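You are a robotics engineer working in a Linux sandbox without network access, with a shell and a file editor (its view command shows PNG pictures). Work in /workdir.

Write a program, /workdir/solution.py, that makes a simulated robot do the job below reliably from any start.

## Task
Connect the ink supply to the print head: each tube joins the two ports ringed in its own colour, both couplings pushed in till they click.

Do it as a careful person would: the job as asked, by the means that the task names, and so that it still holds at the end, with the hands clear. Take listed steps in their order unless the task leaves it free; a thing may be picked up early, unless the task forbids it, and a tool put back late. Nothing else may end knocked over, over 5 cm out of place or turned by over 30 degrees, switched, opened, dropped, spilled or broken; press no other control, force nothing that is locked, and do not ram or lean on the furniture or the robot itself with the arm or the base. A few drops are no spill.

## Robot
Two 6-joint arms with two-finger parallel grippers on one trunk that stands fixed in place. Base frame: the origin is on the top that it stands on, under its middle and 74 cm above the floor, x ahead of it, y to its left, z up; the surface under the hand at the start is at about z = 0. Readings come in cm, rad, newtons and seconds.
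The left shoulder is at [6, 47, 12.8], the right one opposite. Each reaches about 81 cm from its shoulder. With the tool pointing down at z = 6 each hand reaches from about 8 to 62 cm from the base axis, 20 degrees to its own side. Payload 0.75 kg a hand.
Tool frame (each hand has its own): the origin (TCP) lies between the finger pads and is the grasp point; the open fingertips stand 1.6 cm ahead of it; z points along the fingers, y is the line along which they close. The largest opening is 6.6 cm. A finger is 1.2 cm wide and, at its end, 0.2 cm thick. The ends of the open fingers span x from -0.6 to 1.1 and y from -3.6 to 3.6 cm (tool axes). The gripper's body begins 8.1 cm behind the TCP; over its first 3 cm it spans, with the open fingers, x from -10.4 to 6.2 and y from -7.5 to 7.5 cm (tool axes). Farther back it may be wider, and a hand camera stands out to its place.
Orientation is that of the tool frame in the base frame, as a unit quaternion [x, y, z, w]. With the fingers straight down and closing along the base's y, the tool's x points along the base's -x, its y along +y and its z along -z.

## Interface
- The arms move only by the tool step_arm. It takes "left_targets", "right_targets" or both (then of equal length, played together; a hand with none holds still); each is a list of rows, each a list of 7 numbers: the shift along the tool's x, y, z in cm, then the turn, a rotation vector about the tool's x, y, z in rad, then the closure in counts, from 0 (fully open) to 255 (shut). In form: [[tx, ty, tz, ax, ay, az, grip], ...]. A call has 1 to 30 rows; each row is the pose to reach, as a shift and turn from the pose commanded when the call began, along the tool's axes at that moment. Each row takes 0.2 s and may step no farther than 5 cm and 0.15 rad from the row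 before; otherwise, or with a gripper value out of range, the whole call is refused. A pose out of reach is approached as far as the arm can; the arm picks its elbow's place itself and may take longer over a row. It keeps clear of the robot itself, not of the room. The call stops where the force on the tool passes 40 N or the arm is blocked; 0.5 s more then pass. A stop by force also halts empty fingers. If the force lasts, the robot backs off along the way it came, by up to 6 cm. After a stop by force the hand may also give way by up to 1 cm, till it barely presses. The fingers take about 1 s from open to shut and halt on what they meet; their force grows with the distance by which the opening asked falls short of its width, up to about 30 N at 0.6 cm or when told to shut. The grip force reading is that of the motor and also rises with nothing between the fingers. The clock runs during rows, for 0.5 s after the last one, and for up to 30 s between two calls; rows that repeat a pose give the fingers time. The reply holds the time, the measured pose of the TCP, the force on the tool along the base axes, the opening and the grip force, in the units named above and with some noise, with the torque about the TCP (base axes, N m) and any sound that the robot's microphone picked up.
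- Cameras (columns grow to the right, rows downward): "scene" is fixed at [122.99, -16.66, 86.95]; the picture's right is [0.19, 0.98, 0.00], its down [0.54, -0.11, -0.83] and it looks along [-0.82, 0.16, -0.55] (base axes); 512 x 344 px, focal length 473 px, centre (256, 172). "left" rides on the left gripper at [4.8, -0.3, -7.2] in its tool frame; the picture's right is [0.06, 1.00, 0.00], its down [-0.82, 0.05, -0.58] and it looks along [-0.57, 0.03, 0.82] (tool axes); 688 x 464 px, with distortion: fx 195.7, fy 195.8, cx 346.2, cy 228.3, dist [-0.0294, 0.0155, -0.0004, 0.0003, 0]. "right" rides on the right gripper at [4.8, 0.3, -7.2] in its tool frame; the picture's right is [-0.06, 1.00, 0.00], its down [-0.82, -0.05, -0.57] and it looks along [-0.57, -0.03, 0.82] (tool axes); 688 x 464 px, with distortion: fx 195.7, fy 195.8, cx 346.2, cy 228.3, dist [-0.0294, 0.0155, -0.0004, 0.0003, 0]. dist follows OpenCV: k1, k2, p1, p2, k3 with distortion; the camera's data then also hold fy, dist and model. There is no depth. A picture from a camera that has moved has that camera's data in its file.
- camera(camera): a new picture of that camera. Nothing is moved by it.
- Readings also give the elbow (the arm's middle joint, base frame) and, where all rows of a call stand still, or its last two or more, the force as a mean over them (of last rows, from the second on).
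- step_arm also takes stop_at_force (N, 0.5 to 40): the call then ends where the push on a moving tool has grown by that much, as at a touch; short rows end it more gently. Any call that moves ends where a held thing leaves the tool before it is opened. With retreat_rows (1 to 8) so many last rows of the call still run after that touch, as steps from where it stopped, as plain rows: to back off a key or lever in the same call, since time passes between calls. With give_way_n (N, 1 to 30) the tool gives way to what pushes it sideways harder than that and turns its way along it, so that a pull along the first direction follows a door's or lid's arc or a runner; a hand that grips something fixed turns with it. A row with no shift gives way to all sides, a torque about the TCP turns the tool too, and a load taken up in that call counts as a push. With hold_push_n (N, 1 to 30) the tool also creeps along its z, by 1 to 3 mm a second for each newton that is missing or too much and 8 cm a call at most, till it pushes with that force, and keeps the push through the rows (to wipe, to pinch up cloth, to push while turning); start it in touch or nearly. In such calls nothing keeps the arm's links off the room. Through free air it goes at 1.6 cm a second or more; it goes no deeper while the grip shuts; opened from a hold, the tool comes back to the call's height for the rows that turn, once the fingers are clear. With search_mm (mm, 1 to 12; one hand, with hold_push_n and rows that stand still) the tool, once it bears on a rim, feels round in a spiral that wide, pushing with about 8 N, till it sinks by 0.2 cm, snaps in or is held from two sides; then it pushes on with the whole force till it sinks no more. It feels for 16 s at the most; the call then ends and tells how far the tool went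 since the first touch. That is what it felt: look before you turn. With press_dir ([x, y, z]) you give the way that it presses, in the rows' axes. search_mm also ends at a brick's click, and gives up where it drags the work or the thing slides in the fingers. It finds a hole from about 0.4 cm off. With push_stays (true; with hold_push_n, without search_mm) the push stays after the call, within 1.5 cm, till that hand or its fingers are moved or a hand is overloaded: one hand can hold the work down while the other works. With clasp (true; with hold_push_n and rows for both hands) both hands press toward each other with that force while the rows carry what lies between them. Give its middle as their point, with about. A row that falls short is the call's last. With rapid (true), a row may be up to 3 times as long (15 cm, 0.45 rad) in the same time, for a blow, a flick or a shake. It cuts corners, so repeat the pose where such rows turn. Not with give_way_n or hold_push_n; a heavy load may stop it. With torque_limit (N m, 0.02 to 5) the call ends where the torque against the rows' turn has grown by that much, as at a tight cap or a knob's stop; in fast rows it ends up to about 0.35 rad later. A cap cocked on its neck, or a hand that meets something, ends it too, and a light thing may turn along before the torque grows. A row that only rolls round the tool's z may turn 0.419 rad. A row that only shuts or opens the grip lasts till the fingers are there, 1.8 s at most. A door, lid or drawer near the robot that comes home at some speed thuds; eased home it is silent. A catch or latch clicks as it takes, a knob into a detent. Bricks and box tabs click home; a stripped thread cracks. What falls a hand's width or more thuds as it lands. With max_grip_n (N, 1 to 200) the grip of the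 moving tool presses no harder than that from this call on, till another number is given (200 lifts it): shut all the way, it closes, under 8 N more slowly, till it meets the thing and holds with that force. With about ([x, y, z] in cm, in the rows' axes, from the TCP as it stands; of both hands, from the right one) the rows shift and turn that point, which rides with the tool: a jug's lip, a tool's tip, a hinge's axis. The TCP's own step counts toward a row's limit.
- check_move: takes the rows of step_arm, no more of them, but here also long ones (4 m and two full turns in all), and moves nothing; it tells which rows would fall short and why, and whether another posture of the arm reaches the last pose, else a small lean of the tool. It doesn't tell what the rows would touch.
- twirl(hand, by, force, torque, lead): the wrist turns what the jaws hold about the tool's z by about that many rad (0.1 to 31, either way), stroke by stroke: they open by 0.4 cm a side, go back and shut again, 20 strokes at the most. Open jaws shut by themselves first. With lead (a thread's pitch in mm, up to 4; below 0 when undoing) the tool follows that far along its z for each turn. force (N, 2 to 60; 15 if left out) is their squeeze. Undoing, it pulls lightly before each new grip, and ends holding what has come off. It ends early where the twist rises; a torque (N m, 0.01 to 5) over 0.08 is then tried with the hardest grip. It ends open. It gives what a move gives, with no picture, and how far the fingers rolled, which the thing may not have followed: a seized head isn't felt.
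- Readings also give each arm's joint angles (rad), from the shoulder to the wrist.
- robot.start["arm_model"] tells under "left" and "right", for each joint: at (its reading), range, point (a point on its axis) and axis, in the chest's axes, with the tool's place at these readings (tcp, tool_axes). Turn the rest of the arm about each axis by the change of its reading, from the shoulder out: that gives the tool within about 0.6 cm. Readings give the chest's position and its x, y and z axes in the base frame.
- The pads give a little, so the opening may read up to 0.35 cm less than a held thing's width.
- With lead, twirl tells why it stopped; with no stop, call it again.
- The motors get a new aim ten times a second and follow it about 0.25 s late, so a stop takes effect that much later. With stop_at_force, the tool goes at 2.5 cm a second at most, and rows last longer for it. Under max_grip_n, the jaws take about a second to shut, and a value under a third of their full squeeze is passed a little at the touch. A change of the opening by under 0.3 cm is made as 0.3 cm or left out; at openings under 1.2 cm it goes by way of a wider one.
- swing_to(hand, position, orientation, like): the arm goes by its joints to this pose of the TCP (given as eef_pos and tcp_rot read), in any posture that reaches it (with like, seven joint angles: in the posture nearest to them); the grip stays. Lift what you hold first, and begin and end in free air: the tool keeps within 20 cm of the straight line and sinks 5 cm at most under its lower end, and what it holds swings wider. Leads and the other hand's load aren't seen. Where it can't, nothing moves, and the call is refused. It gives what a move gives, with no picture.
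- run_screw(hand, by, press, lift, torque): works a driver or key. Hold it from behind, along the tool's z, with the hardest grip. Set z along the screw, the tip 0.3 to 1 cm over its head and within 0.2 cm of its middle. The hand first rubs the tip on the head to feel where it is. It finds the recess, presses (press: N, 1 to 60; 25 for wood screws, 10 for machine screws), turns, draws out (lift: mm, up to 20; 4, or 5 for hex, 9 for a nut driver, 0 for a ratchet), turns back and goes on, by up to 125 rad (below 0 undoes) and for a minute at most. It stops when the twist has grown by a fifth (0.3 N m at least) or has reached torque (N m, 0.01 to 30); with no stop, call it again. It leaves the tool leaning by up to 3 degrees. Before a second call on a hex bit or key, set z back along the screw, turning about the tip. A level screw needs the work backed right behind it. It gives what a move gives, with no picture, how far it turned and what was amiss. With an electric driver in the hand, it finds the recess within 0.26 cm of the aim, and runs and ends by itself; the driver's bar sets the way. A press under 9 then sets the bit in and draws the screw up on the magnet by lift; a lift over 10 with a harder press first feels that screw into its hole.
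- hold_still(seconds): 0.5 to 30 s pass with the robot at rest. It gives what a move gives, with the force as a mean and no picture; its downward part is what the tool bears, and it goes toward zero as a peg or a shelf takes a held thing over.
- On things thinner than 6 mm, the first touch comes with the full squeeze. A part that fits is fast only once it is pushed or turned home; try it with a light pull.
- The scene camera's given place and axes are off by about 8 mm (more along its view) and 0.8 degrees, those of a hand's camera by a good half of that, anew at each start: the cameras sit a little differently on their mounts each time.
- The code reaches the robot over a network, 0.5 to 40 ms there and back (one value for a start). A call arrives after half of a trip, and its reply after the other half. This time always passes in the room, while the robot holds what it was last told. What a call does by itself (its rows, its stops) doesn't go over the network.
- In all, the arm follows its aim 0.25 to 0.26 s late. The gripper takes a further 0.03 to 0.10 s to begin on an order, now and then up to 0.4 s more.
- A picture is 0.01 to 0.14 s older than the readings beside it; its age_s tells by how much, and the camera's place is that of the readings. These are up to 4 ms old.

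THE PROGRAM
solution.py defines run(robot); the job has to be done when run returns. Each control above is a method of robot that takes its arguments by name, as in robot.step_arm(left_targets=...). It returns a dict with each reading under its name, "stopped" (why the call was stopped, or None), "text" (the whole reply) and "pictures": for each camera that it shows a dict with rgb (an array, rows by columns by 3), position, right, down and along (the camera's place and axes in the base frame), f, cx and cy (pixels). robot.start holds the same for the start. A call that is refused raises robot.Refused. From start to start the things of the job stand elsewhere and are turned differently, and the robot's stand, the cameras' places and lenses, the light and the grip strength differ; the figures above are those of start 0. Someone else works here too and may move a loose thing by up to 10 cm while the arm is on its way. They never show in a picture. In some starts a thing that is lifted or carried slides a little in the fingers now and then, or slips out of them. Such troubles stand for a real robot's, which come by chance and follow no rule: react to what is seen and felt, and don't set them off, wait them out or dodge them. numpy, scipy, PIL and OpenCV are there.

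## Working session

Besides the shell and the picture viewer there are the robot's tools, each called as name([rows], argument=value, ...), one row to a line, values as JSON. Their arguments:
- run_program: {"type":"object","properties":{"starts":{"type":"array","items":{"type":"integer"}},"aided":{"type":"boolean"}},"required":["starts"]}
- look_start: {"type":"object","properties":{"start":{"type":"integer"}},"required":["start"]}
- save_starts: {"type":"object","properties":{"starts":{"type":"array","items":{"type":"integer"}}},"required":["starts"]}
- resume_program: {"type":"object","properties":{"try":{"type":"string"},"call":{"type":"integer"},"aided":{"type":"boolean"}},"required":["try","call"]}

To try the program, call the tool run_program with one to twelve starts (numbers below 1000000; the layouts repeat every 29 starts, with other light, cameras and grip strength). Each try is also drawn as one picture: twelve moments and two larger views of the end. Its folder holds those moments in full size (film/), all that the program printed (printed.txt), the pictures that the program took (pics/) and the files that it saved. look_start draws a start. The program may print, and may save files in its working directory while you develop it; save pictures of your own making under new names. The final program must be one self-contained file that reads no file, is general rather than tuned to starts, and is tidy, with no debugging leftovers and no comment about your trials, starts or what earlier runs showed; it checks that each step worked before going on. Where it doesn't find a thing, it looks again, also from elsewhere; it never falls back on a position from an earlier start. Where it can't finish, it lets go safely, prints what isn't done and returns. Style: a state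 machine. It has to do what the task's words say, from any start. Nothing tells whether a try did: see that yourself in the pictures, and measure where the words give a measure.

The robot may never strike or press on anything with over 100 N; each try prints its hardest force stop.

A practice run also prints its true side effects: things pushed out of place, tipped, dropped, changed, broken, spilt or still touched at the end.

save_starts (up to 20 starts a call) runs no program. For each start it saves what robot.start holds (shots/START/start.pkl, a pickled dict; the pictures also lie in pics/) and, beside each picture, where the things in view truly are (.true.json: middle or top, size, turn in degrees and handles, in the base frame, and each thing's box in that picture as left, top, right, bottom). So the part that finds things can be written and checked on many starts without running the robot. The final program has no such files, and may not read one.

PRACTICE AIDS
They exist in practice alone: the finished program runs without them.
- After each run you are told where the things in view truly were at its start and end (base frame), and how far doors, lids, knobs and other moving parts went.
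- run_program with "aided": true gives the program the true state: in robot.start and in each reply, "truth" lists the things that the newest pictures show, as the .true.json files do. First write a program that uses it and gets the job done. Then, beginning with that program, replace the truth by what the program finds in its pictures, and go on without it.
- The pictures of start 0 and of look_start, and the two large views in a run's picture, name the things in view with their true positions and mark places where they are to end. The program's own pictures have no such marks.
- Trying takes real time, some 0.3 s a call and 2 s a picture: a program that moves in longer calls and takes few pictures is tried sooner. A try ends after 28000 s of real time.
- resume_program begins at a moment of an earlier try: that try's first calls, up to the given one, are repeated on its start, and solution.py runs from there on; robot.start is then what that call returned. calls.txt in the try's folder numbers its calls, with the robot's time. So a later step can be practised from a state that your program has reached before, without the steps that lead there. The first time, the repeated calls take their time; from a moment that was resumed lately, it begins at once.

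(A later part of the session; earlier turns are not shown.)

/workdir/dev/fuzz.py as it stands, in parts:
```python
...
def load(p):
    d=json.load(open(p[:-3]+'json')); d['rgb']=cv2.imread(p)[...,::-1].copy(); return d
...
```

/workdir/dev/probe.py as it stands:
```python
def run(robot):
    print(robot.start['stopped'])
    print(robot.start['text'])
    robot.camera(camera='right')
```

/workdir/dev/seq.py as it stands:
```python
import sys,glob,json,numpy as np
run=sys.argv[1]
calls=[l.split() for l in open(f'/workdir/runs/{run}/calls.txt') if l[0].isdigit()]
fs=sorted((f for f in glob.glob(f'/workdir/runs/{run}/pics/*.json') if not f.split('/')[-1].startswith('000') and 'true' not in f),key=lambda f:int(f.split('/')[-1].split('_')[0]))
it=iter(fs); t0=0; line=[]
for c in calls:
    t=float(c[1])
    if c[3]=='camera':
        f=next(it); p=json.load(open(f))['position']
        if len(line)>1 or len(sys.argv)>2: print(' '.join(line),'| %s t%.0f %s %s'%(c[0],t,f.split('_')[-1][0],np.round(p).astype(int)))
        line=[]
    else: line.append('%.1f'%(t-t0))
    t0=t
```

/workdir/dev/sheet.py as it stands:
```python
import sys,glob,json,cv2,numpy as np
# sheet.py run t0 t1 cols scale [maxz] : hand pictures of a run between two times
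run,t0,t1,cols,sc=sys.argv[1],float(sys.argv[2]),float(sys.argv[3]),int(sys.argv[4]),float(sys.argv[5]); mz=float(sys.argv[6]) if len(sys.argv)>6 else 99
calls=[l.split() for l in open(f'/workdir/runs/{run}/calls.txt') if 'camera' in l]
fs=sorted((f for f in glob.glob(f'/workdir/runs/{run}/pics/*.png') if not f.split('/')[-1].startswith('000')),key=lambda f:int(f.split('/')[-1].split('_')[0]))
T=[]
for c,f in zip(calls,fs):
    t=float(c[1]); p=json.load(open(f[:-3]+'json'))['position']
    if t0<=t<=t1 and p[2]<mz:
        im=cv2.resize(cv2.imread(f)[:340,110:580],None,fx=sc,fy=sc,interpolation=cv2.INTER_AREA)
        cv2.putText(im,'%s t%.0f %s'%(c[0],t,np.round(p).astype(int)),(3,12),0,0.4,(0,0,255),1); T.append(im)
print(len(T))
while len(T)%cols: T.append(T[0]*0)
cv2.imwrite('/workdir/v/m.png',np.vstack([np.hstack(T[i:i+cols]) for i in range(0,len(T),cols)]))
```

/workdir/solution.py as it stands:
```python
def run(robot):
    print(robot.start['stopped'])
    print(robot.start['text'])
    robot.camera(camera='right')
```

```bash
cd /workdir; cp final_050.py solution.py; cat > dev/fs.py <<'E'
import pickle,glob,numpy as np,re
for f in sorted(glob.glob('runs/0[2-5]*/log.pkl')):
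    try: L=pickle.load(open(f,'rb'))['log']
    except Exception as e: continue
    t0=0;n=0;prev=None
    for e in L:
        if e['k']!='step': continue
        r=e['read'];t=r['time'];s=e['side']
        if r['stopped'] and 'grown' not in r['stopped'] and 'touch' not in r['stopped'] and 'left' not in r['stopped'][:60]:
            n+=1
            if n<3: print(f.split('/')[1],'t%.1f dt%.1f'%(t,t-t0),s,prev and prev[s+'_eef_pos'],r[s+'_eef_pos'],r[s+'_opening'],r['stopped'][:170])
        t0=t;prev=r
E
python3 dev/fs.py | cut -c1-300 | tail -50
```

```text
032_start5006 t77.6 dt1.3 right [27.19, -19.42, 2.09] [27.17, -19.57, 1.72] 1.65 stopped in row 4 (right hand): the force on the tool changed by as much as was asked; the commanded pose now lies on the row's line, as far along as the tool got
032_start5006 t82.9 dt1.7 right [38.08, -19.36, 2.08] [37.85, -19.37, 1.69] 1.65 stopped in row 6 (right hand): the force on the tool changed by as much as was asked; the commanded pose now lies on the row's line, as far along as the tool got
032_start5007 t74.1 dt1.5 right [28.62, -20.45, 1.92] [28.45, -20.35, 1.59] 1.65 stopped in row 5 (right hand): the force on the tool changed by as much as was asked; the commanded pose now lies on the row's line, as far along as the tool got
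032_start5007 t79.2 dt1.7 right [35.91, -20.66, 2.04] [35.96, -20.55, 1.59] 1.65 stopped in row 6 (right hand): the force on the tool changed by as much as was asked; the commanded pose now lies on the row's line, as far along as the tool got
032_start5008 t76.0 dt1.7 right [27.65, -20.18, 2.16] [27.67, -20.14, 1.74] 1.66 stopped in row 6 (right hand): the force on the tool changed by as much as was asked; the commanded pose now lies on the row's line, as far along as the tool got
032_start5008 t81.3 dt1.7 right [36.51, -19.06, 2.15] [36.43, -19.01, 1.75] 1.66 stopped in row 6 (right hand): the force on the tool changed by as much as was asked; the commanded pose now lies on the row's line, as far along as the tool got
033_start6001 t75.6 dt1.7 right [25.32, -20.18, 1.98] [25.09, -20.08, 1.48] 1.61 stopped in row 6 (right hand): the force on the tool changed by as much as was asked; the commanded pose now lies on the row's line, as far along as the tool got
033_start6001 t81.0 dt1.6 right [38.3, -20.4, 1.66] [38.43, -20.28, 1.52] 1.64 stopped in row 5 (right hand): the force on the tool changed by as much as was asked; the commanded pose now lies on the row's line, as far along as the tool got
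033_start6004 t74.2 dt1.5 right [27.81, -19.41, 1.86] [27.84, -19.43, 1.6] 1.62 stopped in row 5 (right hand): the force on the tool changed by as much as was asked; the commanded pose now lies on the row's line, as far along as the tool got
033_start6004 t79.2 dt1.4 right [37.29, -19.45, 1.87] [37.29, -19.51, 1.64] 1.62 stopped in row 5 (right hand): the force on the tool changed by as much as was asked; the commanded pose now lies on the row's line, as far along as the tool got
033_start6005 t75.2 dt1.8 right [26.21, -20.3, 2.16] [26.07, -20.23, 1.59] 1.69 stopped in row 6 (right hand): the force on the tool changed by as much as was asked; the commanded pose now lies on the row's line, as far along as the tool got
033_start6005 t80.5 dt1.5 right [40.02, -19.46, 1.92] [40.02, -19.27, 1.56] 1.66 stopped in row 5 (right hand): the force on the tool changed by as much as was asked; the commanded pose now lies on the row's line, as far along as the tool got
033_start6008 t74.2 dt1.5 right [29.08, -20.25, 2.07] [29.1, -20.19, 1.63] 1.65 stopped in row 5 (right hand): the force on the tool changed by as much as was asked; the commanded pose now lies on the row's line, as far along as the tool got
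033_start6008 t79.4 dt1.6 right [38.01, -20.22, 1.96] [37.93, -20.26, 1.66] 1.65 stopped in row 6 (right hand): the force on the tool changed by as much as was asked; the commanded pose now lies on the row's line, as far along as the tool got
033_start6011 t83.1 dt1.6 right [28.28, -21.76, 1.96] [28.23, -21.7, 1.42] 1.66 stopped in row 6 (right hand): the force on the tool changed by as much as was asked; the commanded pose now lies on the row's line, as far along as the tool got
033_start6011 t88.2 dt1.5 right [36.57, -22.23, 1.76] [36.52, -22.18, 1.45] 1.66 stopped in row 5 (right hand): the force on the tool changed by as much as was asked; the commanded pose now lies on the row's line, as far along as the tool got
033_start6012 t74.7 dt1.8 right [27.58, -19.57, 2.48] [27.49, -19.61, 1.76] 1.68 stopped in row 6 (right hand): the force on the tool changed by as much as was asked; the commanded pose now lies on the row's line, as far along as the tool got
033_start6012 t79.8 dt1.5 right [35.88, -19.56, 2.21] [35.85, -19.55, 1.76] 1.73 stopped in row 5 (right hand): the force on the tool changed by as much as was asked; the commanded pose now lies on the row's line, as far along as the tool got
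033_start6013 t75.6 dt1.7 right [27.75, -18.98, 2.33] [27.69, -19.06, 1.96] 1.64 stopped in row 6 (right hand): the force on the tool changed by as much as was asked; the commanded pose now lies on the row's line, as far along as the tool got
033_start6013 t81.2 dt1.9 right [37.94, -18.85, 2.38] [37.93, -18.92, 1.9] 1.6 stopped in row 7 (right hand): the force on the tool changed by as much as was asked; the commanded pose now lies on the row's line, as far along as the tool got
033_start6015 t75.5 dt1.5 right [28.65, -19.61, 2.32] [28.4, -19.76, 1.76] 1.68 stopped in row 5 (right hand): the force on the tool changed by as much as was asked; the commanded pose now lies on the row's line, as far along as the tool got
033_start6015 t80.2 dt1.1 right [37.49, -19.67, 1.88] [37.39, -19.74, 1.76] 1.68 stopped in row 3 (right hand): the force on the tool changed by as much as was asked; the commanded pose now lies on the row's line, as far along as the tool got
033_start6018 t75.0 dt1.5 right [28.3, -20.57, 2.19] [28.25, -20.66, 1.75] 1.59 stopped in row 5 (right hand): the force on the tool changed by as much as was asked; the commanded pose now lies on the row's line, as far along as the tool got
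033_start6018 t80.5 dt1.7 right [40.73, -20.53, 2.0] [40.65, -20.46, 1.74] 1.61 stopped in row 6 (right hand): the force on the tool changed by as much as was asked; the commanded pose now lies on the row's line, as far along as the tool got
033_start6019 t74.7 dt1.6 right [28.22, -20.22, 1.99] [28.14, -20.3, 1.51] 1.68 stopped in row 5 (right hand): the force on the tool changed by as much as was asked; the commanded pose now lies on the row's line, as far along as the tool got
033_start6019 t79.9 dt1.6 right [39.12, -20.38, 1.8] [39.09, -20.37, 1.52] 1.64 stopped in row 5 (right hand): the force on the tool changed by as much as was asked; the commanded pose now lies on the row's line, as far along as the tool got
033_start6023 t76.6 dt1.6 right [27.7, -20.09, 2.07] [27.63, -20.13, 1.75] 1.69 stopped in row 5 (right hand): the force on the tool changed by as much as was asked; the commanded pose now lies on the row's line, as far along as the tool got
033_start6023 t81.5 dt1.2 right [36.49, -19.28, 1.88] [36.35, -19.36, 1.74] 1.69 stopped in row 4 (right hand): the force on the tool changed by as much as was asked; the commanded pose now lies on the row's line, as far along as the tool got
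033_start6027 t75.8 dt1.8 right [24.74, -19.11, 2.14] [24.74, -19.14, 1.61] 1.63 stopped in row 6 (right hand): the force on the tool changed by as much as was asked; the commanded pose now lies on the row's line, as far along as the tool got
033_start6027 t81.3 dt1.7 right [39.5, -19.28, 2.02] [39.48, -19.33, 1.61] 1.62 stopped in row 6 (right hand): the force on the tool changed by as much as was asked; the commanded pose now lies on the row's line, as far along as the tool got
035_start7006 t85.5 dt1.7 right [27.78, -18.89, 2.49] [27.78, -18.94, 1.83] 1.61 stopped in row 6 (right hand): the force on the tool changed by as much as was asked; the commanded pose now lies on the row's line, as far along as the tool got
035_start7006 t91.0 dt1.7 right [38.22, -16.91, 2.15] [38.22, -16.93, 1.81] 1.63 stopped in row 6 (right hand): the force on the tool changed by as much as was asked; the commanded pose now lies on the row's line, as far along as the tool got
037_start7022 t74.8 dt1.8 right [29.09, -20.23, 2.0] [29.08, -20.31, 1.46] 1.65 stopped in row 6 (right hand): the force on the tool changed by as much as was asked; the commanded pose now lies on the row's line, as far along as the tool got
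037_start7022 t79.8 dt1.5 right [38.03, -22.26, 1.66] [37.95, -22.28, 1.52] 1.68 stopped in row 5 (right hand): the force on the tool changed by as much as was asked; the commanded pose now lies on the row's line, as far along as the tool got
047_start7034 t448.5 dt3.1 right [32.0, -35.95, 5.0] [32.32, -35.72, 2.34] 6.57 stopped in row 12 (right hand): the force on the tool changed by as much as was asked; the commanded pose now lies on the row's line, as far along as the tool got
047_start7034 t455.0 dt2.9 right [31.68, -36.17, 4.89] [32.18, -35.97, 2.39] 6.58 stopped in row 12 (right hand): the force on the tool changed by as much as was asked; the commanded pose now lies on the row's line, as far along as the tool got
048_start7026 t77.4 dt1.5 right [28.41, -21.98, 1.82] [28.3, -21.96, 1.43] 1.7 stopped in row 5 (right hand): the force on the tool changed by as much as was asked; the commanded pose now lies on the row's line, as far along as the tool got
048_start7026 t82.6 dt1.6 right [36.41, -22.12, 1.99] [36.26, -22.21, 1.45] 1.71 stopped in row 6 (right hand): the force on the tool changed by as much as was asked; the commanded pose now lies on the row's line, as far along as the tool got
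048_start7034 t74.8 dt1.6 right [28.3, -20.55, 1.88] [28.15, -20.39, 1.48] 1.65 stopped in row 6 (right hand): the force on the tool changed by as much as was asked; the commanded pose now lies on the row's line, as far along as the tool got
048_start7034 t79.9 dt1.5 right [38.95, -20.57, 1.89] [38.81, -20.51, 1.57] 1.65 stopped in row 5 (right hand): the force on the tool changed by as much as was asked; the commanded pose now lies on the row's line, as far along as the tool got
049_start16 t74.4 dt1.6 right [28.12, -20.46, 2.03] [28.06, -20.52, 1.48] 1.63 stopped in row 5 (right hand): the force on the tool changed by as much as was asked; the commanded pose now lies on the row's line, as far along as the tool got
049_start16 t79.6 dt1.6 right [38.95, -20.34, 1.79] [38.95, -20.33, 1.53] 1.61 stopped in row 6 (right hand): the force on the tool changed by as much as was asked; the commanded pose now lies on the row's line, as far along as the tool got
049_start45 t74.8 dt1.5 right [28.11, -20.45, 1.75] [28.07, -20.41, 1.5] 1.64 stopped in row 5 (right hand): the force on the tool changed by as much as was asked; the commanded pose now lies on the row's line, as far along as the tool got
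049_start45 t79.5 dt1.2 right [38.67, -20.27, 1.61] [38.66, -20.28, 1.55] 1.65 stopped in row 3 (right hand): the force on the tool changed by as much as was asked; the commanded pose now lies on the row's line, as far along as the tool got
049_start7034 t75.1 dt1.6 right [28.25, -20.4, 1.93] [28.09, -20.39, 1.51] 1.64 stopped in row 5 (right hand): the force on the tool changed by as much as was asked; the commanded pose now lies on the row's line, as far along as the tool got
049_start7034 t80.2 dt1.5 right [38.92, -20.55, 1.82] [38.84, -20.33, 1.54] 1.66 stopped in row 5 (right hand): the force on the tool changed by as much as was asked; the commanded pose now lies on the row's line, as far along as the tool got
052_start7028 t76.1 dt1.7 right [27.76, -19.03, 2.55] [27.61, -19.12, 1.95] 1.67 stopped in row 6 (right hand): the force on the tool changed by as much as was asked; the commanded pose now lies on the row's line, as far along as the tool got
052_start7028 t81.8 dt2.0 right [37.72, -18.85, 2.47] [37.92, -18.98, 1.89] 1.65 stopped in row 7 (right hand): the force on the tool changed by as much as was asked; the commanded pose now lies on the row's line, as far along as the tool got
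052_start7056 t75.0 dt1.7 right [27.49, -19.58, 2.19] [27.41, -19.74, 1.76] 1.73 stopped in row 6 (right hand): the force on the tool changed by as much as was asked; the commanded pose now lies on the row's line, as far along as the tool got
052_start7056 t80.4 dt1.8 right [35.88, -19.61, 2.15] [35.95, -19.58, 1.73] 1.73 stopped in row 6 (right hand): the force on the tool changed by as much as was asked; the commanded pose now lies on the row's line, as far along as the tool got
```

```bash
cd /workdir; cat > dev/fs.py <<'E'
import pickle,glob,numpy as np,re,collections
C=collections.Counter(); hi=[]
for f in sorted(glob.glob('runs/0[2-5]*/log.pkl')):
    try: L=pickle.load(open(f,'rb'))['log']
    except Exception as e: continue
    t0=0;n=0;prev=None
    for e in L:
        if e['k']!='step': continue
        r=e['read'];t=r['time'];s=e['side']
        if r['stopped'] and 'as was asked' not in r['stopped']:
            k=re.sub(r'[\d.]+','#',r['stopped'])[:110]; C[k]+=1
            if 'force' in r['stopped']:
              n+=1
              if n<3: print(f.split('/')[1],'t%.1f dt%.1f'%(t,t-t0),s,prev and prev[s+'_eef_pos'],r[s+'_eef_pos'],r[s+'_opening'],r['stopped'][:130])
        t0=t;prev=r
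for k,v in C.most_common(): print(v,k)
E
python3 dev/fs.py | cut -c1-260 | tail -40
```

```text
030_start3033 t1230.1 dt1.3 left [17.48, 8.67, 6.55] [17.53, 8.75, 6.6] 1.26 stopped in row 3 (left hand): the force on the tool passed its limit at 40 N (the readings are from after the stop); the commanded
031_start3060 t655.6 dt2.3 right [18.13, -10.66, 5.92] [18.21, -10.52, 5.85] 1.25 stopped in row 9 (right hand): the force on the tool passed its limit at 40 N (the readings are from after the stop); the commande
032_start3060 t584.9 dt1.5 right [18.07, -28.26, 5.86] [17.93, -28.24, 5.95] 1.25 stopped in row 6 (right hand): the force on the tool passed its limit at 40 N (the readings are from after the stop); the commande
033_start6004 t382.3 dt0.7 right [39.2, -29.55, 2.89] [39.33, -29.46, 3.06] 1.8 stopped in row 1 (right hand): the force on the tool passed its limit at 45 N (the readings are from after the stop); the commande
5 stopped in row # (right hand): the held thing left the tool; the commanded pose is now the measured one
3 stopped in row # (right hand): the force on the tool passed its limit at # N (the readings are from after the 
2 stopped in row # (right hand): the arm was blocked (hand on something outside); the commanded pose is now the 
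2 stopped in row # (left hand): the held thing left the tool; the commanded pose is now the measured one
1 stopped in row # (left hand): the arm was blocked; the commanded pose is now the measured one
1 stopped in row # (right hand): the arm was blocked; the commanded pose is now the measured one
1 stopped in row # (left hand): the force on the tool passed its limit at # N (the readings are from after the s
```

```bash
cd /workdir; python3 dev/seq.py 051_start7056 1 | sed -n '75,200p' | paste -sd'\t' | sed 's/\t/ ;; /g' | fold -w 4000; python3 dev/sheet.py 051_start7056 345 760 7 0.47 24
```

```text
4.6 | 255 t346 r [ 35 -24  28] ;; 1.8 | 257 t348 r [ 39 -23  26] ;; 2.8 | 259 t350 r [ 20 -28  16] ;; 1.4 1.1 1.4 0.7 1.3 2.0 1.1 1.7 1.2 3.1 | 270 t366 r [ 35 -23  28] ;; 1.8 | 272 t367 r [ 38 -23  26] ;; 3.6 | 274 t371 r [ 25 -26  16] ;; 1.5 2.1 1.1 0.7 | 279 t376 r [ 25 -26  10] ;; 1.5 3.3 1.1 | 283 t382 r [ 21 -10  14] ;; 1.2 1.1 1.1 1.1 1.2 1.1 1.1 0.9 1.0 1.3 2.7 2.0 | 296 t398 l [33 23 27] ;; 1.6 | 298 t400 l [38 23 26] ;; 4.0 | 300 t404 l [28 25 16] ;; 1.4 2.1 1.1 0.7 | 305 t409 l [28 25 10] ;; 1.4 3.8 1.1 | 309 t415 l [20 12 13] ;; 1.2 1.1 1.1 1.2 1.1 1.1 1.1 1.1 1.0 0.9 1.3 1.7 | 322 t429 l [34 23 27] ;; 1.9 | 324 t431 l [38 23 26] ;; 4.6 | 326 t436 l [36 26 17] ;; 1.4 2.2 1.1 0.8 | 331 t441 l [36 26 10] ;; 1.4 4.4 1.1 | 335 t448 l [20 16 13] ;; 1.1 1.1 1.2 1.1 1.1 1.2 1.1 1.1 0.9 0.9 1.4 2.3 1.9 | 349 t464 r [ 35 -23  28] ;; 1.9 | 351 t466 r [ 39 -23  26] ;; 3.9 | 353 t470 r [ 27 -26  16] ;; 1.4 2.2 1.1 0.7 | 358 t476 r [ 27 -26  10] ;; 1.4 3.8 1.1 | 362 t482 r [ 21 -23  14] ;; 1.1 1.1 1.2 1.1 1.1 2.4 1.1 1.1 1.1 1.1 0.9 1.0 1.3 1.9 | 377 t499 r [ 35 -24  28] ;; 1.8 | 379 t501 r [ 38 -23  26] ;; 4.2 | 381 t505 r [ 34 -31  16] ;; 1.2 2.3 1.1 0.8 | 386 t511 r [ 34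 -31  10] ;; 1.4 4.1 1.2 | 390 t518 r [ 21 -19  14] ;; 1.1 1.2 1.1 1.1 1.1 1.1 1.2 0.9 0.9 1.3 2.4 1.9 | 403 t533 l [33 23 28] ;; 1.6 | 405 t534 l [38 23 26] ;; 3.7 | 407 t538 l [33 21 16] ;; 2.5 | 409 t541 l [32 27 15] ;; 1.5 1.1 1.5 0.7 1.4 1.3 1.1 0.9 1.2 3.5 | 420 t555 l [34 23 27] ;; 1.9 | 422 t557 l [38 23 26] ;; 3.8 | 424 t561 l [30 21 16] ;; 1.4 1.9 1.1 0.7 | 429 t566 l [30 21 10] ;; 1.7 3.5 1.1 | 433 t572 l [20  5 13] ;; 1.2 1.1 1.2 1.1 1.1 1.1 1.2 1.1 0.9 0.9 1.3 2.2 | 446 t586 l [34 23 28] ;; 1.9 | 448 t588 l [38 23 26] ;; 4.3 | 450 t593 l [34 35 16] ;; 1.4 2.1 1.1 0.7 | 455 t598 l [34 35 10] ;; 1.5 4.4 1.1 | 459 t605 l [20 24 13] ;; 1.2 1.2 1.1 1.1 1.2 1.1 1.1 0.9 0.9 1.4 2.1 1.9 | 472 t620 r [ 35 -23  28] ;; 1.7 | 474 t622 r [ 39 -23  26] ;; 4.4 | 476 t626 r [ 43 -15  16] ;; 1.4 2.0 1.1 0.7 | 481 t632 r [ 43 -15  10] ;; 1.9 4.4 1.1 | 485 t639 r [ 21 -14  14] ;; 1.2 1.1 1.1 1.1 1.1 2.4 1.1 1.1 1.1 1.2 1.1 0.9 1.0 1.3 1.7 | 501 t657 r [ 35 -23  28] ;; 2.1 | 503 t660 r [ 39 -23  26] ;; 4.2 | 505 t664 r [ 39 -31  16] ;; 1.4 2.0 1.2 0.7 | 510 t669 r [ 39 -31  10] ;; 1.5 3.9 1.1 | 514 t676 r [ 21 -28  14] ;; 1.1 1.1 1.1 1.2 2.3 1.1 1.2 1.1 1.1 1.1 1.0 0.9 1.3 1.9 2.0 | 530 t695 l [33 23 27] ;; 1.8 | 532 t697 l [38 23 26] ;; 4.7 | 534 t702 l [31 16 16] ;; 1.5 2.0 1.2 0.7 | 539 t707 l [32 16 10] ;; 1.4 4.6 1.1 | 543 t714 l [20  8 13] ;; 1.2 1.1 1.1 1.2 1.1 1.1 1.1 1.1 1.2 1.5 1.9 1.0 1.1 | 557 t730 l [20  8 13] ;; 1.2 1.1 1.2 1.1 1.1 2.4 1.1 1.1 1.1 1.2 0.9 0.9 1.3 1.3 | 572 t747 l [24 18 20] ;; 1.3 | 574 t748 l [24 10 20] ;; 2.6 2.1 | 577 t753 r [ 25 -20  21] ;; 1.4 | 579 t754 r [ 25 -13  21]
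38
```

View /workdir/v/m.png

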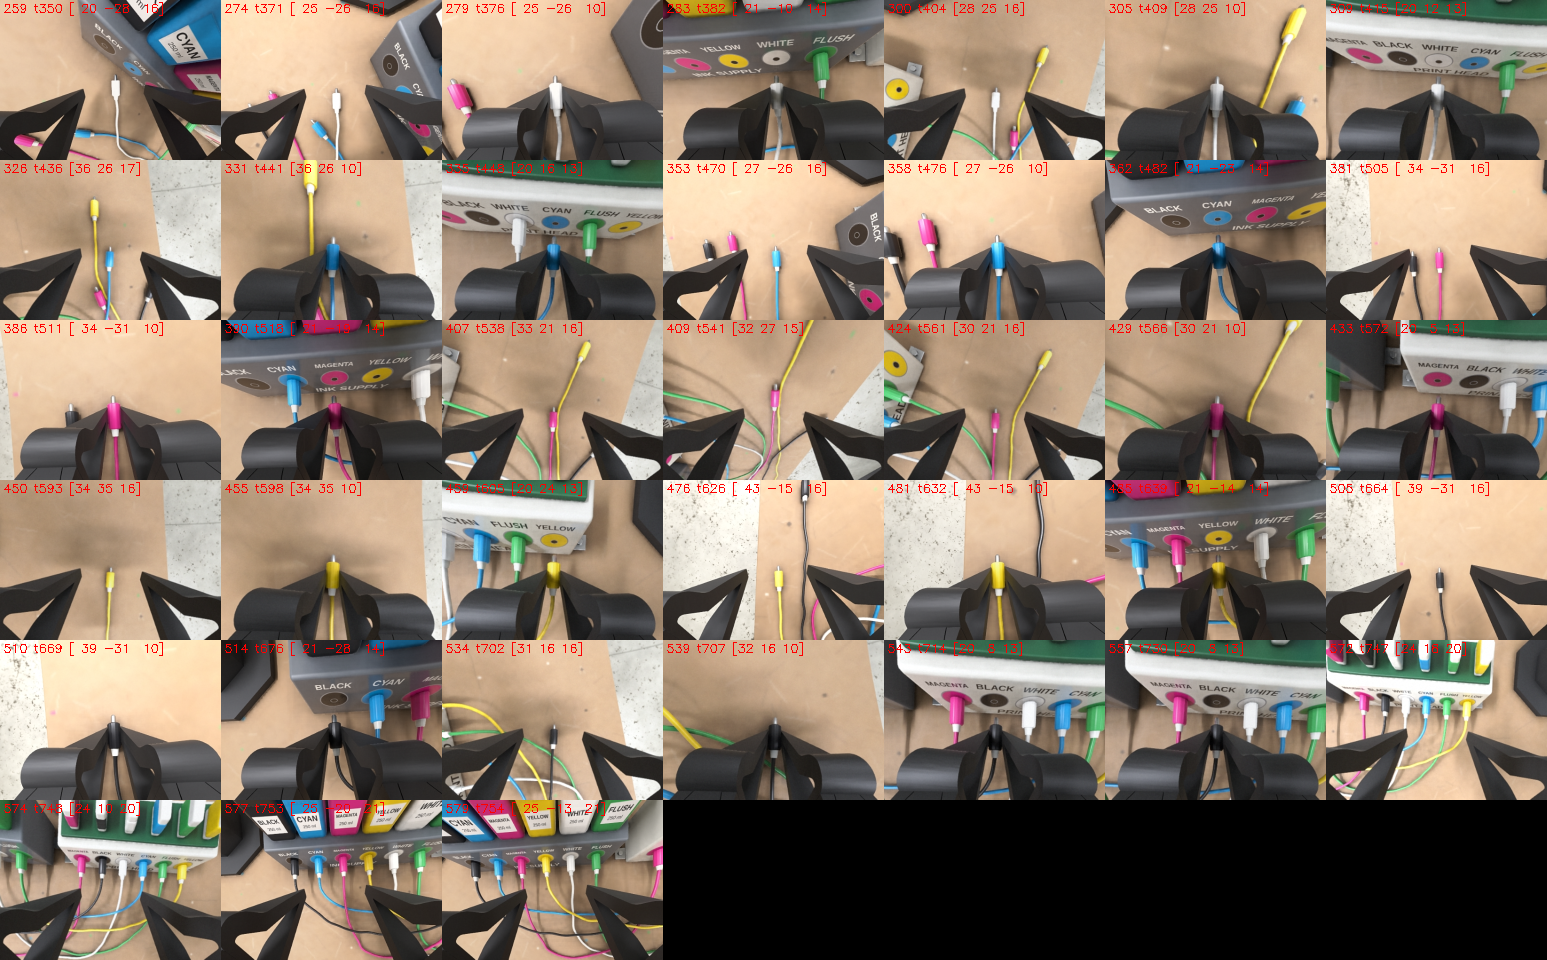

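```bash
cd /workdir; cp dev/probe.py solution.py
```

```text
(no output)
```

resume_program(try="051_start7056", call=382, aided=true)

```text
start 7056: the program ran to its end; ended at 507 s after 1 calls; force stops 1, the hardest at 93 N; side effects: none; picture: runs/054_start7056/film.png
truly, at the start (base frame, cm): yellow ink tube middle [38.7, 10.9, 0.3]; yellow coupling middle [42.1, -14.7, 0.7], turned 174.0 degrees; yellow coupling middle [35.7, 36.4, 0.7], turned -9.0 degrees; black ink tube middle [38.1, -4.7, 0.4]; black coupling middle [38.8, -30.8, 0.7], turned -178.0 degrees; black coupling middle [43.6, 20.1, 0.7], turned 93.0 degrees; green ink tube middle [24.4, 11.1, 0.4]; green coupling middle [18.0, -13.8, 0.7], turned 153.0 degrees; green coupling middle [24.1, 37.1, 0.7], turned 6.0 degrees; pink ink tube middle [33.4, -5.8, 0.3]; pink coupling middle [34.4, -32.1, 0.7], turned 2.0 degrees; pink coupling middle [32.2, 20.5, 0.7], turned -177.0 degrees; white ink tube middle [29.3, 6.4, 0.3]; white coupling middle [29.8, -19.8, 0.7], turned -166.0 degrees; white coupling middle [28.9, 32.7, 0.7], turned 1.0 degrees; blue ink tube middle [22.6, 1.3, 0.3]
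truly, at the end (base frame, cm): yellow ink tube middle [38.7, 10.9, 0.3]; yellow coupling middle [42.1, -14.7, 0.7], turned 174.0 degrees; yellow coupling middle [35.7, 36.5, 0.7], turned 173.0 degrees; black ink tube middle [38.6, -4.6, 0.4]; black coupling middle [38.9, -30.8, 0.7], turned -178.0 degrees; black coupling middle [43.7, 20.6, 0.7], turned 5.0 degrees; green ink tube middle [29.5, 7.6, 1.7]; green coupling middle [17.2, -5.3, 4.0], turned 83.0 degrees; green coupling middle [17.2, 20.7, 4.0], turned -65.0 degrees; pink ink tube middle [36.1, -5.1, 0.3]; pink coupling middle [34.3, -31.2, 0.7], turned 0.0 degrees; pink coupling middle [34.3, 20.8, 0.7], turned -166.0 degrees; white ink tube middle [29.8, 1.3, 1.8]; white coupling middle [17.2, -9.8, 4.0], turned 90.0 degrees; white coupling middle [17.2, 13.1, 4.0], turned 89.0 degrees; blue ink tube middle [25.3, -3.1, 2.4]
None
time: 506.6
left_eef_pos: [30.96, 44.42, 21.81]
left_tcp_rot: [-0.029, 0.988, 0.008, -0.153]
left_contact_force: [0.2, -0.6, -0.4]
left_wrist_torque: [-0.01, -0.03, 0.0]
left_opening: 6.6
left_grip_force: 0.1
left_joint angles: [0.087, -0.154, 0.0, 1.808, 0.019, 1.796, 0.147]
left_elbow: [7.3, 46.91, 43.39]
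right_eef_pos: [34.04, -30.55, 2.49]
right_tcp_rot: [-0.663, 0.689, -0.192, -0.221]
right_contact_force: [1.3, 1.6, 4.3]
right_wrist_torque: [-0.18, 0.23, -0.15]
right_opening: 2.8
right_grip_force: 0.0
right_joint angles: [0.759, 0.394, 0.0, 1.871, -0.387, 1.365, -0.595]
right_elbow: [18.3, -35.3, 38.21]
right joints allow a turn about the tool's z of: [3.665, -2.443]
chest position: [0.0, 0.0, 12.79]
chest axes: [[1.0, 0.0, 0.0], [0.0, 1.0, 0.0], [0.0, 0.0, 1.0]]
stops so far: 1, the hardest at 93 N
```

```bash
cd /workdir; cp dev/probe.py solution.py; cat solution.py; ls -la final_050.py; diff -r src src_050 && echo same
```

```text
def run(robot):
    print(robot.start['stopped'])
    print(robot.start['text'])
    robot.camera(camera='right')
-rw-r--r-- 1 agent agent 86797 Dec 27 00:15 final_050.py
same
```

resume_program(try="051_start7056", call=228, aided=true)

```text
start 7056: the program ran to its end; ended at 310 s after 1 calls; force stops 0; side effects: none; picture: runs/055_start7056/film.png
truly, at the start (base frame, cm): yellow ink tube middle [38.7, 10.9, 0.3]; yellow coupling middle [42.1, -14.7, 0.7], turned 174.0 degrees; yellow coupling middle [35.7, 36.4, 0.7], turned -9.0 degrees; black ink tube middle [38.1, -4.7, 0.4]; black coupling middle [38.8, -30.8, 0.7], turned -178.0 degrees; black coupling middle [43.6, 20.1, 0.7], turned 93.0 degrees; green ink tube middle [24.4, 11.1, 0.4]; green coupling middle [18.0, -13.8, 0.7], turned 153.0 degrees; green coupling middle [24.1, 37.1, 0.7], turned 6.0 degrees; pink ink tube middle [33.4, -5.8, 0.3]; pink coupling middle [34.4, -32.1, 0.7], turned 2.0 degrees; pink coupling middle [32.2, 20.5, 0.7], turned -177.0 degrees; white ink tube middle [29.3, 6.4, 0.3]; white coupling middle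 [29.8, -19.8, 0.7], turned -166.0 degrees; white coupling middle [28.9, 32.7, 0.7], turned 1.0 degrees; blue ink tube middle [22.6, 1.3, 0.3]
truly, at the end (base frame, cm): yellow ink tube middle [38.7, 10.9, 0.3]; yellow coupling middle [42.1, -14.7, 0.7], turned 174.0 degrees; yellow coupling middle [35.7, 36.5, 0.7], turned -9.0 degrees; black ink tube middle [38.5, -4.6, 0.4]; black coupling middle [38.9, -30.8, 0.7], turned -179.0 degrees; black coupling middle [43.7, 20.5, 0.7], turned -22.0 degrees; green ink tube middle [28.5, 3.4, 1.1]; green coupling middle [24.1, -20.8, 0.8], turned 129.0 degrees; green coupling middle [17.2, 20.7, 4.0], turned -78.0 degrees; pink ink tube middle [35.7, -5.0, 0.3]; pink coupling middle [34.3, -31.2, 0.7], turned 1.0 degrees; pink coupling middle [34.4, 20.8, 0.7], turned -165.0 degrees; white ink tube middle [28.6, 0.2, 0.4]; white coupling middle [24.4, -25.6, 0.7], turned -7.0 degrees; white coupling middle [29.6, 26.3, 0.7], turned -178.0 degrees; blue ink tube middle [30.8, 2.9, 0.7]
None
time: 310.2
left_eef_pos: [30.93, 44.35, 22.02]
left_tcp_rot: [-0.027, 0.988, 0.011, -0.154]
left_contact_force: [0.1, -0.6, -0.3]
left_wrist_torque: [0.0, -0.02, -0.01]
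left_opening: 6.6
left_grip_force: 0.1
left_joint angles: [0.094, -0.154, 0.0, 1.803, 0.016, 1.805, 0.148]
left_elbow: [7.3, 46.91, 43.39]
right_eef_pos: [24.08, -20.13, 2.46]
right_tcp_rot: [-0.511, 0.804, -0.146, -0.267]
right_contact_force: [1.0, 1.2, 4.1]
right_wrist_torque: [-0.32, 0.08, 0.09]
right_opening: 2.8
right_grip_force: 0.0
right_joint angles: [1.002, 0.499, 0.0, 1.695, -0.038, 1.564, -0.119]
right_elbow: [16.6, -30.5, 36.31]
right joints allow a turn about the tool's z of: [3.142, -2.793]
chest position: [0.0, 0.0, 12.79]
chest axes: [[1.0, 0.0, 0.0], [0.0, 1.0, 0.0], [0.0, 0.0, 1.0]]
```

```bash
cd /workdir; cp dev/probe.py solution.py
```

```text
(no output)
```

resume_program(try="051_start7056", call=266, aided=true)

```text
start 7056: the program ran to its end; ended at 359 s after 1 calls; force stops 1, the hardest at 93 N; side effects: il white tube a is still touched; picture: runs/056_start7056/film.png
truly, at the start (base frame, cm): yellow ink tube middle [38.7, 10.9, 0.3]; yellow coupling middle [42.1, -14.7, 0.7], turned 174.0 degrees; yellow coupling middle [35.7, 36.4, 0.7], turned -9.0 degrees; black ink tube middle [38.1, -4.7, 0.4]; black coupling middle [38.8, -30.8, 0.7], turned -178.0 degrees; black coupling middle [43.6, 20.1, 0.7], turned 93.0 degrees; green ink tube middle [24.4, 11.1, 0.4]; green coupling middle [18.0, -13.8, 0.7], turned 153.0 degrees; green coupling middle [24.1, 37.1, 0.7], turned 6.0 degrees; pink ink tube middle [33.4, -5.8, 0.3]; pink coupling middle [34.4, -32.1, 0.7], turned 2.0 degrees; pink coupling middle [32.2, 20.5, 0.7], turned -177.0 degrees; white ink tube middle [29.3, 6.4, 0.3]; white coupling middle [29.8, -19.8, 0.7], turned -166.0 degrees; white coupling middle [28.9, 32.7, 0.7],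 turned 1.0 degrees; blue ink tube middle [22.6, 1.3, 0.3]
truly, at the end (base frame, cm): yellow ink tube middle [38.7, 10.9, 0.3]; yellow coupling middle [42.1, -14.7, 0.7], turned 174.0 degrees; yellow coupling middle [35.7, 36.5, 0.7], turned -9.0 degrees; black ink tube middle [38.5, -4.6, 0.4]; black coupling middle [38.9, -30.8, 0.7], turned -178.0 degrees; black coupling middle [43.7, 20.5, 0.7], turned -5.0 degrees; green ink tube middle [29.6, 7.8, 1.8]; green coupling middle [17.2, -5.3, 4.0], turned 81.0 degrees; green coupling middle [17.2, 20.7, 4.0], turned -68.0 degrees; pink ink tube middle [35.6, -5.0, 0.3]; pink coupling middle [34.3, -31.2, 0.7], turned 1.0 degrees; pink coupling middle [34.2, 20.9, 0.7], turned -167.0 degrees; white ink tube middle [29.4, -1.5, 0.4]; white coupling middle [24.3, -26.6, 1.0], turned 152.0 degrees; white coupling middle [29.7, 24.6, 0.7], turned -3.0 degrees; blue ink tube middle [30.5, 2.0, 0.6]
None
time: 359.5
left_eef_pos: [30.94, 44.35, 22.01]
left_tcp_rot: [-0.027, 0.988, 0.011, -0.154]
left_contact_force: [0.2, -0.5, -0.3]
left_wrist_torque: [0.0, -0.02, -0.01]
left_opening: 6.6
left_grip_force: 0.1
left_joint angles: [0.094, -0.154, 0.0, 1.803, 0.016, 1.805, 0.148]
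left_elbow: [7.3, 46.91, 43.39]
right_eef_pos: [24.72, -26.3, 2.49]
right_tcp_rot: [-0.509, 0.837, 0.069, -0.19]
right_contact_force: [2.0, 0.5, 4.5]
right_wrist_torque: [-0.12, 0.29, 0.03]
right_opening: 1.25
right_grip_force: 33.0
right_joint angles: [0.7, 0.215, 0.0, 2.086, 0.204, 1.21, -0.503]
right_elbow: [15.4, -39.1, 40.81]
right joints allow a turn about the tool's z of: [3.491, -2.443]
chest position: [0.0, 0.0, 12.79]
chest axes: [[1.0, 0.0, 0.0], [0.0, 1.0, 0.0], [0.0, 0.0, 1.0]]
stops so far: 1, the hardest at 93 N
```

```bash
cd /workdir; cp final_050.py solution.py
```

```text
(no output)
```

```bash
cd /workdir; cat > dev/probe.py <<'E'
def run(robot):
    print(robot.start['stopped'])
    print([l for l in robot.start['text'].split('\n') if not l.startswith(('left', 'chest'))])
E
cp dev/probe.py solution.py; sed -n 229,266p runs/051_start7056/calls.txt | paste -sd' '
```

```text
229 312.2 s step_arm 230 313.3 s step_arm 231 314.0 s step_arm 232 314.0 s camera 233 315.6 s step_arm 234 318.9 s step_arm 235 320.1 s step_arm 236 320.1 s camera 237 321.2 s step_arm 238 322.3 s step_arm 239 323.5 s step_arm 240 324.6 s step_arm 241 325.7 s step_arm 242 326.8 s step_arm 243 327.9 s step_arm 244 329.1 s step_arm 245 330.0 s step_arm 246 330.9 s step_arm 247 332.4 s step_arm 248 334.6 s step_arm 249 334.6 s camera 250 336.4 s step_arm 251 336.4 s camera 252 341.2 s step_arm 253 341.2 s camera 254 345.8 s step_arm 255 345.8 s camera 256 347.6 s step_arm 257 347.7 s camera 258 350.5 s step_arm 259 350.5 s camera 260 351.9 s step_arm 261 353.0 s step_arm 262 354.4 s step_arm 263 355.1 s step_arm 264 356.4 s step_arm 265 358.4 s step_arm 266 359.5 s step_arm
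```

resume_program(try="051_start7056", call=247, aided=true)

```text
start 7056: the program ran to its end; ended at 332 s after 0 calls; force stops 1, the hardest at 93 N; side effects: none; picture: runs/057_start7056/film.png
truly, at the start (base frame, cm): yellow ink tube middle [38.7, 10.9, 0.3]; yellow coupling middle [42.1, -14.7, 0.7], turned 174.0 degrees; yellow coupling middle [35.7, 36.4, 0.7], turned -9.0 degrees; black ink tube middle [38.1, -4.7, 0.4]; black coupling middle [38.8, -30.8, 0.7], turned -178.0 degrees; black coupling middle [43.6, 20.1, 0.7], turned 93.0 degrees; green ink tube middle [24.4, 11.1, 0.4]; green coupling middle [18.0, -13.8, 0.7], turned 153.0 degrees; green coupling middle [24.1, 37.1, 0.7], turned 6.0 degrees; pink ink tube middle [33.4, -5.8, 0.3]; pink coupling middle [34.4, -32.1, 0.7], turned 2.0 degrees; pink coupling middle [32.2, 20.5, 0.7], turned -177.0 degrees; white ink tube middle [29.3, 6.4, 0.3]; white coupling middle [29.8, -19.8, 0.7], turned -166.0 degrees; white coupling middle [28.9, 32.7, 0.7], turned 1.0 degrees; blue ink tube middle [22.6, 1.3, 0.3]
truly, at the end (base frame, cm): yellow ink tube middle [38.7, 10.9, 0.3]; yellow coupling middle [42.1, -14.7, 0.7], turned 174.0 degrees; yellow coupling middle [35.7, 36.5, 0.7], turned -9.0 degrees; black ink tube middle [38.5, -4.6, 0.4]; black coupling middle [38.9, -30.8, 0.7], turned -178.0 degrees; black coupling middle [43.7, 20.5, 0.7], turned -5.0 degrees; green ink tube middle [29.6, 7.8, 1.8]; green coupling middle [17.2, -5.3, 4.0], turned 81.0 degrees; green coupling middle [17.2, 20.7, 4.0], turned -68.0 degrees; pink ink tube middle [35.6, -5.0, 0.3]; pink coupling middle [34.3, -31.2, 0.7], turned 1.0 degrees; pink coupling middle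 [34.2, 20.9, 0.7], turned -167.0 degrees; white ink tube middle [28.8, -1.1, 0.4]; white coupling middle [19.0, -22.8, 0.7], turned 127.0 degrees; white coupling middle [29.8, 24.6, 0.7], turned -6.0 degrees; blue ink tube middle [30.5, 2.0, 0.6]
None
['time: 332.4', 'right_eef_pos: [20.97, -5.37, 11.59]', 'right_tcp_rot: [0.003, 0.946, 0.006, -0.323]', 'right_contact_force: [-0.5, -0.1, -5.8]', 'right_wrist_torque: [0.26, -0.17, -0.15]', 'right_opening: 2.25', 'right_grip_force: 0.0', 'right_joint angles: [0.99, 0.543, 0.0, 1.299, 0.548, 1.674, 0.946]', 'right_elbow: [17.3, -29.8, 35.41]', "right joints allow a turn about the tool's z of: [2.094, -4.014]", 'stops so far: 1, the hardest at 93 N']
```

resume_program(try="051_start7056", call=234, aided=true)

```text
start 7056: the program ran to its end; ended at 319 s after 0 calls; force stops 1, the hardest at 93 N; side effects: il green tube a is still touched; picture: runs/058_start7056/film.png
truly, at the start (base frame, cm): yellow ink tube middle [38.7, 10.9, 0.3]; yellow coupling middle [42.1, -14.7, 0.7], turned 174.0 degrees; yellow coupling middle [35.7, 36.4, 0.7], turned -9.0 degrees; black ink tube middle [38.1, -4.7, 0.4]; black coupling middle [38.8, -30.8, 0.7], turned -178.0 degrees; black coupling middle [43.6, 20.1, 0.7], turned 93.0 degrees; green ink tube middle [24.4, 11.1, 0.4]; green coupling middle [18.0, -13.8, 0.7], turned 153.0 degrees; green coupling middle [24.1, 37.1, 0.7], turned 6.0 degrees; pink ink tube middle [33.4, -5.8, 0.3]; pink coupling middle [34.4, -32.1, 0.7], turned 2.0 degrees; pink coupling middle [32.2, 20.5, 0.7], turned -177.0 degrees; white ink tube middle [29.3, 6.4, 0.3]; white coupling middle [29.8, -19.8, 0.7], turned -166.0 degrees; white coupling middle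 [28.9, 32.7, 0.7], turned 1.0 degrees; blue ink tube middle [22.6, 1.3, 0.3]
truly, at the end (base frame, cm): yellow ink tube middle [38.7, 10.9, 0.3]; yellow coupling middle [42.1, -14.7, 0.7], turned 174.0 degrees; yellow coupling middle [35.7, 36.5, 0.7], turned -9.0 degrees; black ink tube middle [38.5, -4.6, 0.4]; black coupling middle [38.8, -30.8, 0.7], turned 1.0 degrees; black coupling middle [43.6, 20.6, 0.7], turned 136.0 degrees; green ink tube middle [31.7, 7.6, 2.2]; green coupling middle [22.0, -5.7, 4.9], turned 68.0 degrees; green coupling middle [17.2, 20.7, 4.0], turned -69.0 degrees; pink ink tube middle [35.6, -5.0, 0.3]; pink coupling middle [34.3, -31.2, 0.7], turned 1.0 degrees; pink coupling middle [34.2, 20.9, 0.7], turned -167.0 degrees; white ink tube middle [28.8, -1.1, 0.4]; white coupling middle [19.0, -22.7, 0.7], turned 126.0 degrees; white coupling middle [29.8, 24.6, 0.7], turned -6.0 degrees; blue ink tube middle [30.5, 2.0, 0.6]
None
['time: 318.9', 'right_eef_pos: [22.81, -5.68, 6.28]', 'right_tcp_rot: [0.007, 0.949, 0.007, -0.316]', 'right_contact_force: [2.1, 0.9, 4.1]', 'right_wrist_torque: [-0.28, 0.09, 0.22]', 'right_opening: 1.25', 'right_grip_force: 33.0', 'right_joint angles: [0.958, 0.623, 0.0, 1.337, 0.525, 1.574, 0.866]', 'right_elbow: [18.9, -28.7, 33.71]', "right joints allow a turn about the tool's z of: [2.094, -3.84]", 'stops so far: 1, the hardest at 93 N']
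```

resume_program(try="051_start7056", call=230, aided=true)

```text
start 7056: the program ran to its end; ended at 313 s after 0 calls; force stops 1, the hardest at 93 N; side effects: il green tube a is still touched; il blue tube a is still touched; picture: runs/059_start7056/film.png
truly, at the start (base frame, cm): yellow ink tube middle [38.7, 10.9, 0.3]; yellow coupling middle [42.1, -14.7, 0.7], turned 174.0 degrees; yellow coupling middle [35.7, 36.4, 0.7], turned -9.0 degrees; black ink tube middle [38.1, -4.7, 0.4]; black coupling middle [38.8, -30.8, 0.7], turned -178.0 degrees; black coupling middle [43.6, 20.1, 0.7], turned 93.0 degrees; green ink tube middle [24.4, 11.1, 0.4]; green coupling middle [18.0, -13.8, 0.7], turned 153.0 degrees; green coupling middle [24.1, 37.1, 0.7], turned 6.0 degrees; pink ink tube middle [33.4, -5.8, 0.3]; pink coupling middle [34.4, -32.1, 0.7], turned 2.0 degrees; pink coupling middle [32.2, 20.5, 0.7], turned -177.0 degrees; white ink tube middle [29.3, 6.4, 0.3]; white coupling middle [29.8, -19.8, 0.7], turned -166.0 degrees; white coupling middle [28.9, 32.7, 0.7], turned 1.0 degrees; blue ink tube middle [22.6, 1.3, 0.3]
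truly, at the end (base frame, cm): yellow ink tube middle [38.7, 10.9, 0.3]; yellow coupling middle [42.1, -14.7, 0.7], turned 174.0 degrees; yellow coupling middle [35.7, 36.5, 0.7], turned -9.0 degrees; black ink tube middle [38.5, -4.6, 0.4]; black coupling middle [38.9, -30.8, 0.7], turned -179.0 degrees; black coupling middle [43.7, 20.5, 0.7], turned 42.0 degrees; green ink tube middle [29.0, 2.4, 1.1]; green coupling middle [26.8, -22.5, 0.9], turned 134.0 degrees; green coupling middle [17.2, 20.7, 4.0], turned -71.0 degrees; pink ink tube middle [35.6, -5.0, 0.3]; pink coupling middle [34.3, -31.2, 0.7], turned 1.0 degrees; pink coupling middle [34.2, 20.9, 0.7], turned -167.0 degrees; white ink tube middle [28.7, -1.1, 0.4]; white coupling middle [18.5, -21.9, 0.7], turned 121.0 degrees; white coupling middle [29.8, 24.6, 0.7], turned -7.0 degrees; blue ink tube middle [30.4, 2.1, 0.6]
stopped in row 3 (right hand): the force on the tool passed its limit at 93 N (the readings are from after the stop); the commanded pose is now the measured one
['time: 313.3', 'right_eef_pos: [26.83, -21.89, 1.8]', 'right_tcp_rot: [-0.499, 0.811, -0.161, -0.26]', 'right_contact_force: [1.4, 0.1, 0.6]', 'right_mean force: [-6.98, 29.82, 6.28]', 'right_wrist_torque: [0.11, 0.03, -0.11]', 'right_opening: 1.25', 'right_grip_force: 33.4', 'right_joint angles: [0.939, 0.517, 0.0, 1.695, -0.099, 1.546, -0.131]', 'right_elbow: [17.81, -30.89, 35.99]', "right joints allow a turn about the tool's z of: [3.142, -2.793]", 'stops so far: 1, the hardest at 93 N', 'stopped in row 3 (right hand): the force on the tool passed its limit at 93 N (the readings are from after the stop); the commanded pose is now the measured one']
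```

resume_program(try="051_start7056", call=233, aided=true)

```text
start 7056: the program ran to its end; ended at 316 s after 0 calls; force stops 1, the hardest at 93 N; side effects: il green tube a is still touched; picture: runs/060_start7056/film.png
truly, at the start (base frame, cm): yellow ink tube middle [38.7, 10.9, 0.3]; yellow coupling middle [42.1, -14.7, 0.7], turned 174.0 degrees; yellow coupling middle [35.7, 36.4, 0.7], turned -9.0 degrees; black ink tube middle [38.1, -4.7, 0.4]; black coupling middle [38.8, -30.8, 0.7], turned -178.0 degrees; black coupling middle [43.6, 20.1, 0.7], turned 93.0 degrees; green ink tube middle [24.4, 11.1, 0.4]; green coupling middle [18.0, -13.8, 0.7], turned 153.0 degrees; green coupling middle [24.1, 37.1, 0.7], turned 6.0 degrees; pink ink tube middle [33.4, -5.8, 0.3]; pink coupling middle [34.4, -32.1, 0.7], turned 2.0 degrees; pink coupling middle [32.2, 20.5, 0.7], turned -177.0 degrees; white ink tube middle [29.3, 6.4, 0.3]; white coupling middle [29.8, -19.8, 0.7], turned -166.0 degrees; white coupling middle [28.9, 32.7, 0.7], turned 1.0 degrees; blue ink tube middle [22.6, 1.3, 0.3]
truly, at the end (base frame, cm): yellow ink tube middle [38.7, 10.9, 0.3]; yellow coupling middle [42.1, -14.7, 0.7], turned 174.0 degrees; yellow coupling middle [35.7, 36.5, 0.7], turned -9.0 degrees; black ink tube middle [38.5, -4.6, 0.4]; black coupling middle [38.9, -30.8, 0.7], turned -179.0 degrees; black coupling middle [43.7, 20.5, 0.7], turned 72.0 degrees; green ink tube middle [30.5, 3.8, 2.2]; green coupling middle [28.5, -20.0, 5.6], turned 135.0 degrees; green coupling middle [17.2, 20.7, 4.0], turned -71.0 degrees; pink ink tube middle [35.6, -5.0, 0.3]; pink coupling middle [34.3, -31.2, 0.7], turned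 1.0 degrees; pink coupling middle [34.2, 20.9, 0.7], turned -167.0 degrees; white ink tube middle [28.8, -1.1, 0.4]; white coupling middle [19.0, -22.7, 0.7], turned 126.0 degrees; white coupling middle [29.8, 24.6, 0.7], turned -6.0 degrees; blue ink tube middle [30.5, 2.0, 0.6]
None
['time: 315.6', 'right_eef_pos: [28.54, -19.44, 6.5]', 'right_tcp_rot: [-0.502, 0.808, -0.166, -0.259]', 'right_contact_force: [0.8, -0.4, -6.5]', 'right_wrist_torque: [0.26, -0.21, 0.04]', 'right_opening: 1.25', 'right_grip_force: 33.0', 'right_joint angles: [0.944, 0.52, 0.0, 1.504, -0.106, 1.733, -0.152]', 'right_elbow: [17.8, -30.7, 35.91]', "right joints allow a turn about the tool's z of: [3.142, -2.793]", 'stops so far: 1, the hardest at 93 N']
```

```bash
cd /workdir; cp final_050.py solution.py; python3 - <<'E'
import cv2,numpy as np,glob,os
calls=[l.split() for l in open('runs/051_start7056/calls.txt') if 'camera' in l]
fs=sorted((f for f in glob.glob('runs/051_start7056/pics/*.png') if not os.path.basename(f).startswith('000')),key=lambda f:int(os.path.basename(f).split('_')[0]))
d={int(c[0]):f for c,f in zip(calls,fs)}
cv2.imwrite('v/m.png',np.hstack([cv2.resize(cv2.imread(d[n])[60:340,200:500],None,fx=1.8,fy=1.8,interpolation=cv2.INTER_CUBIC) for n in (227,232,236)]))
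E
```

```text
(no output)
```

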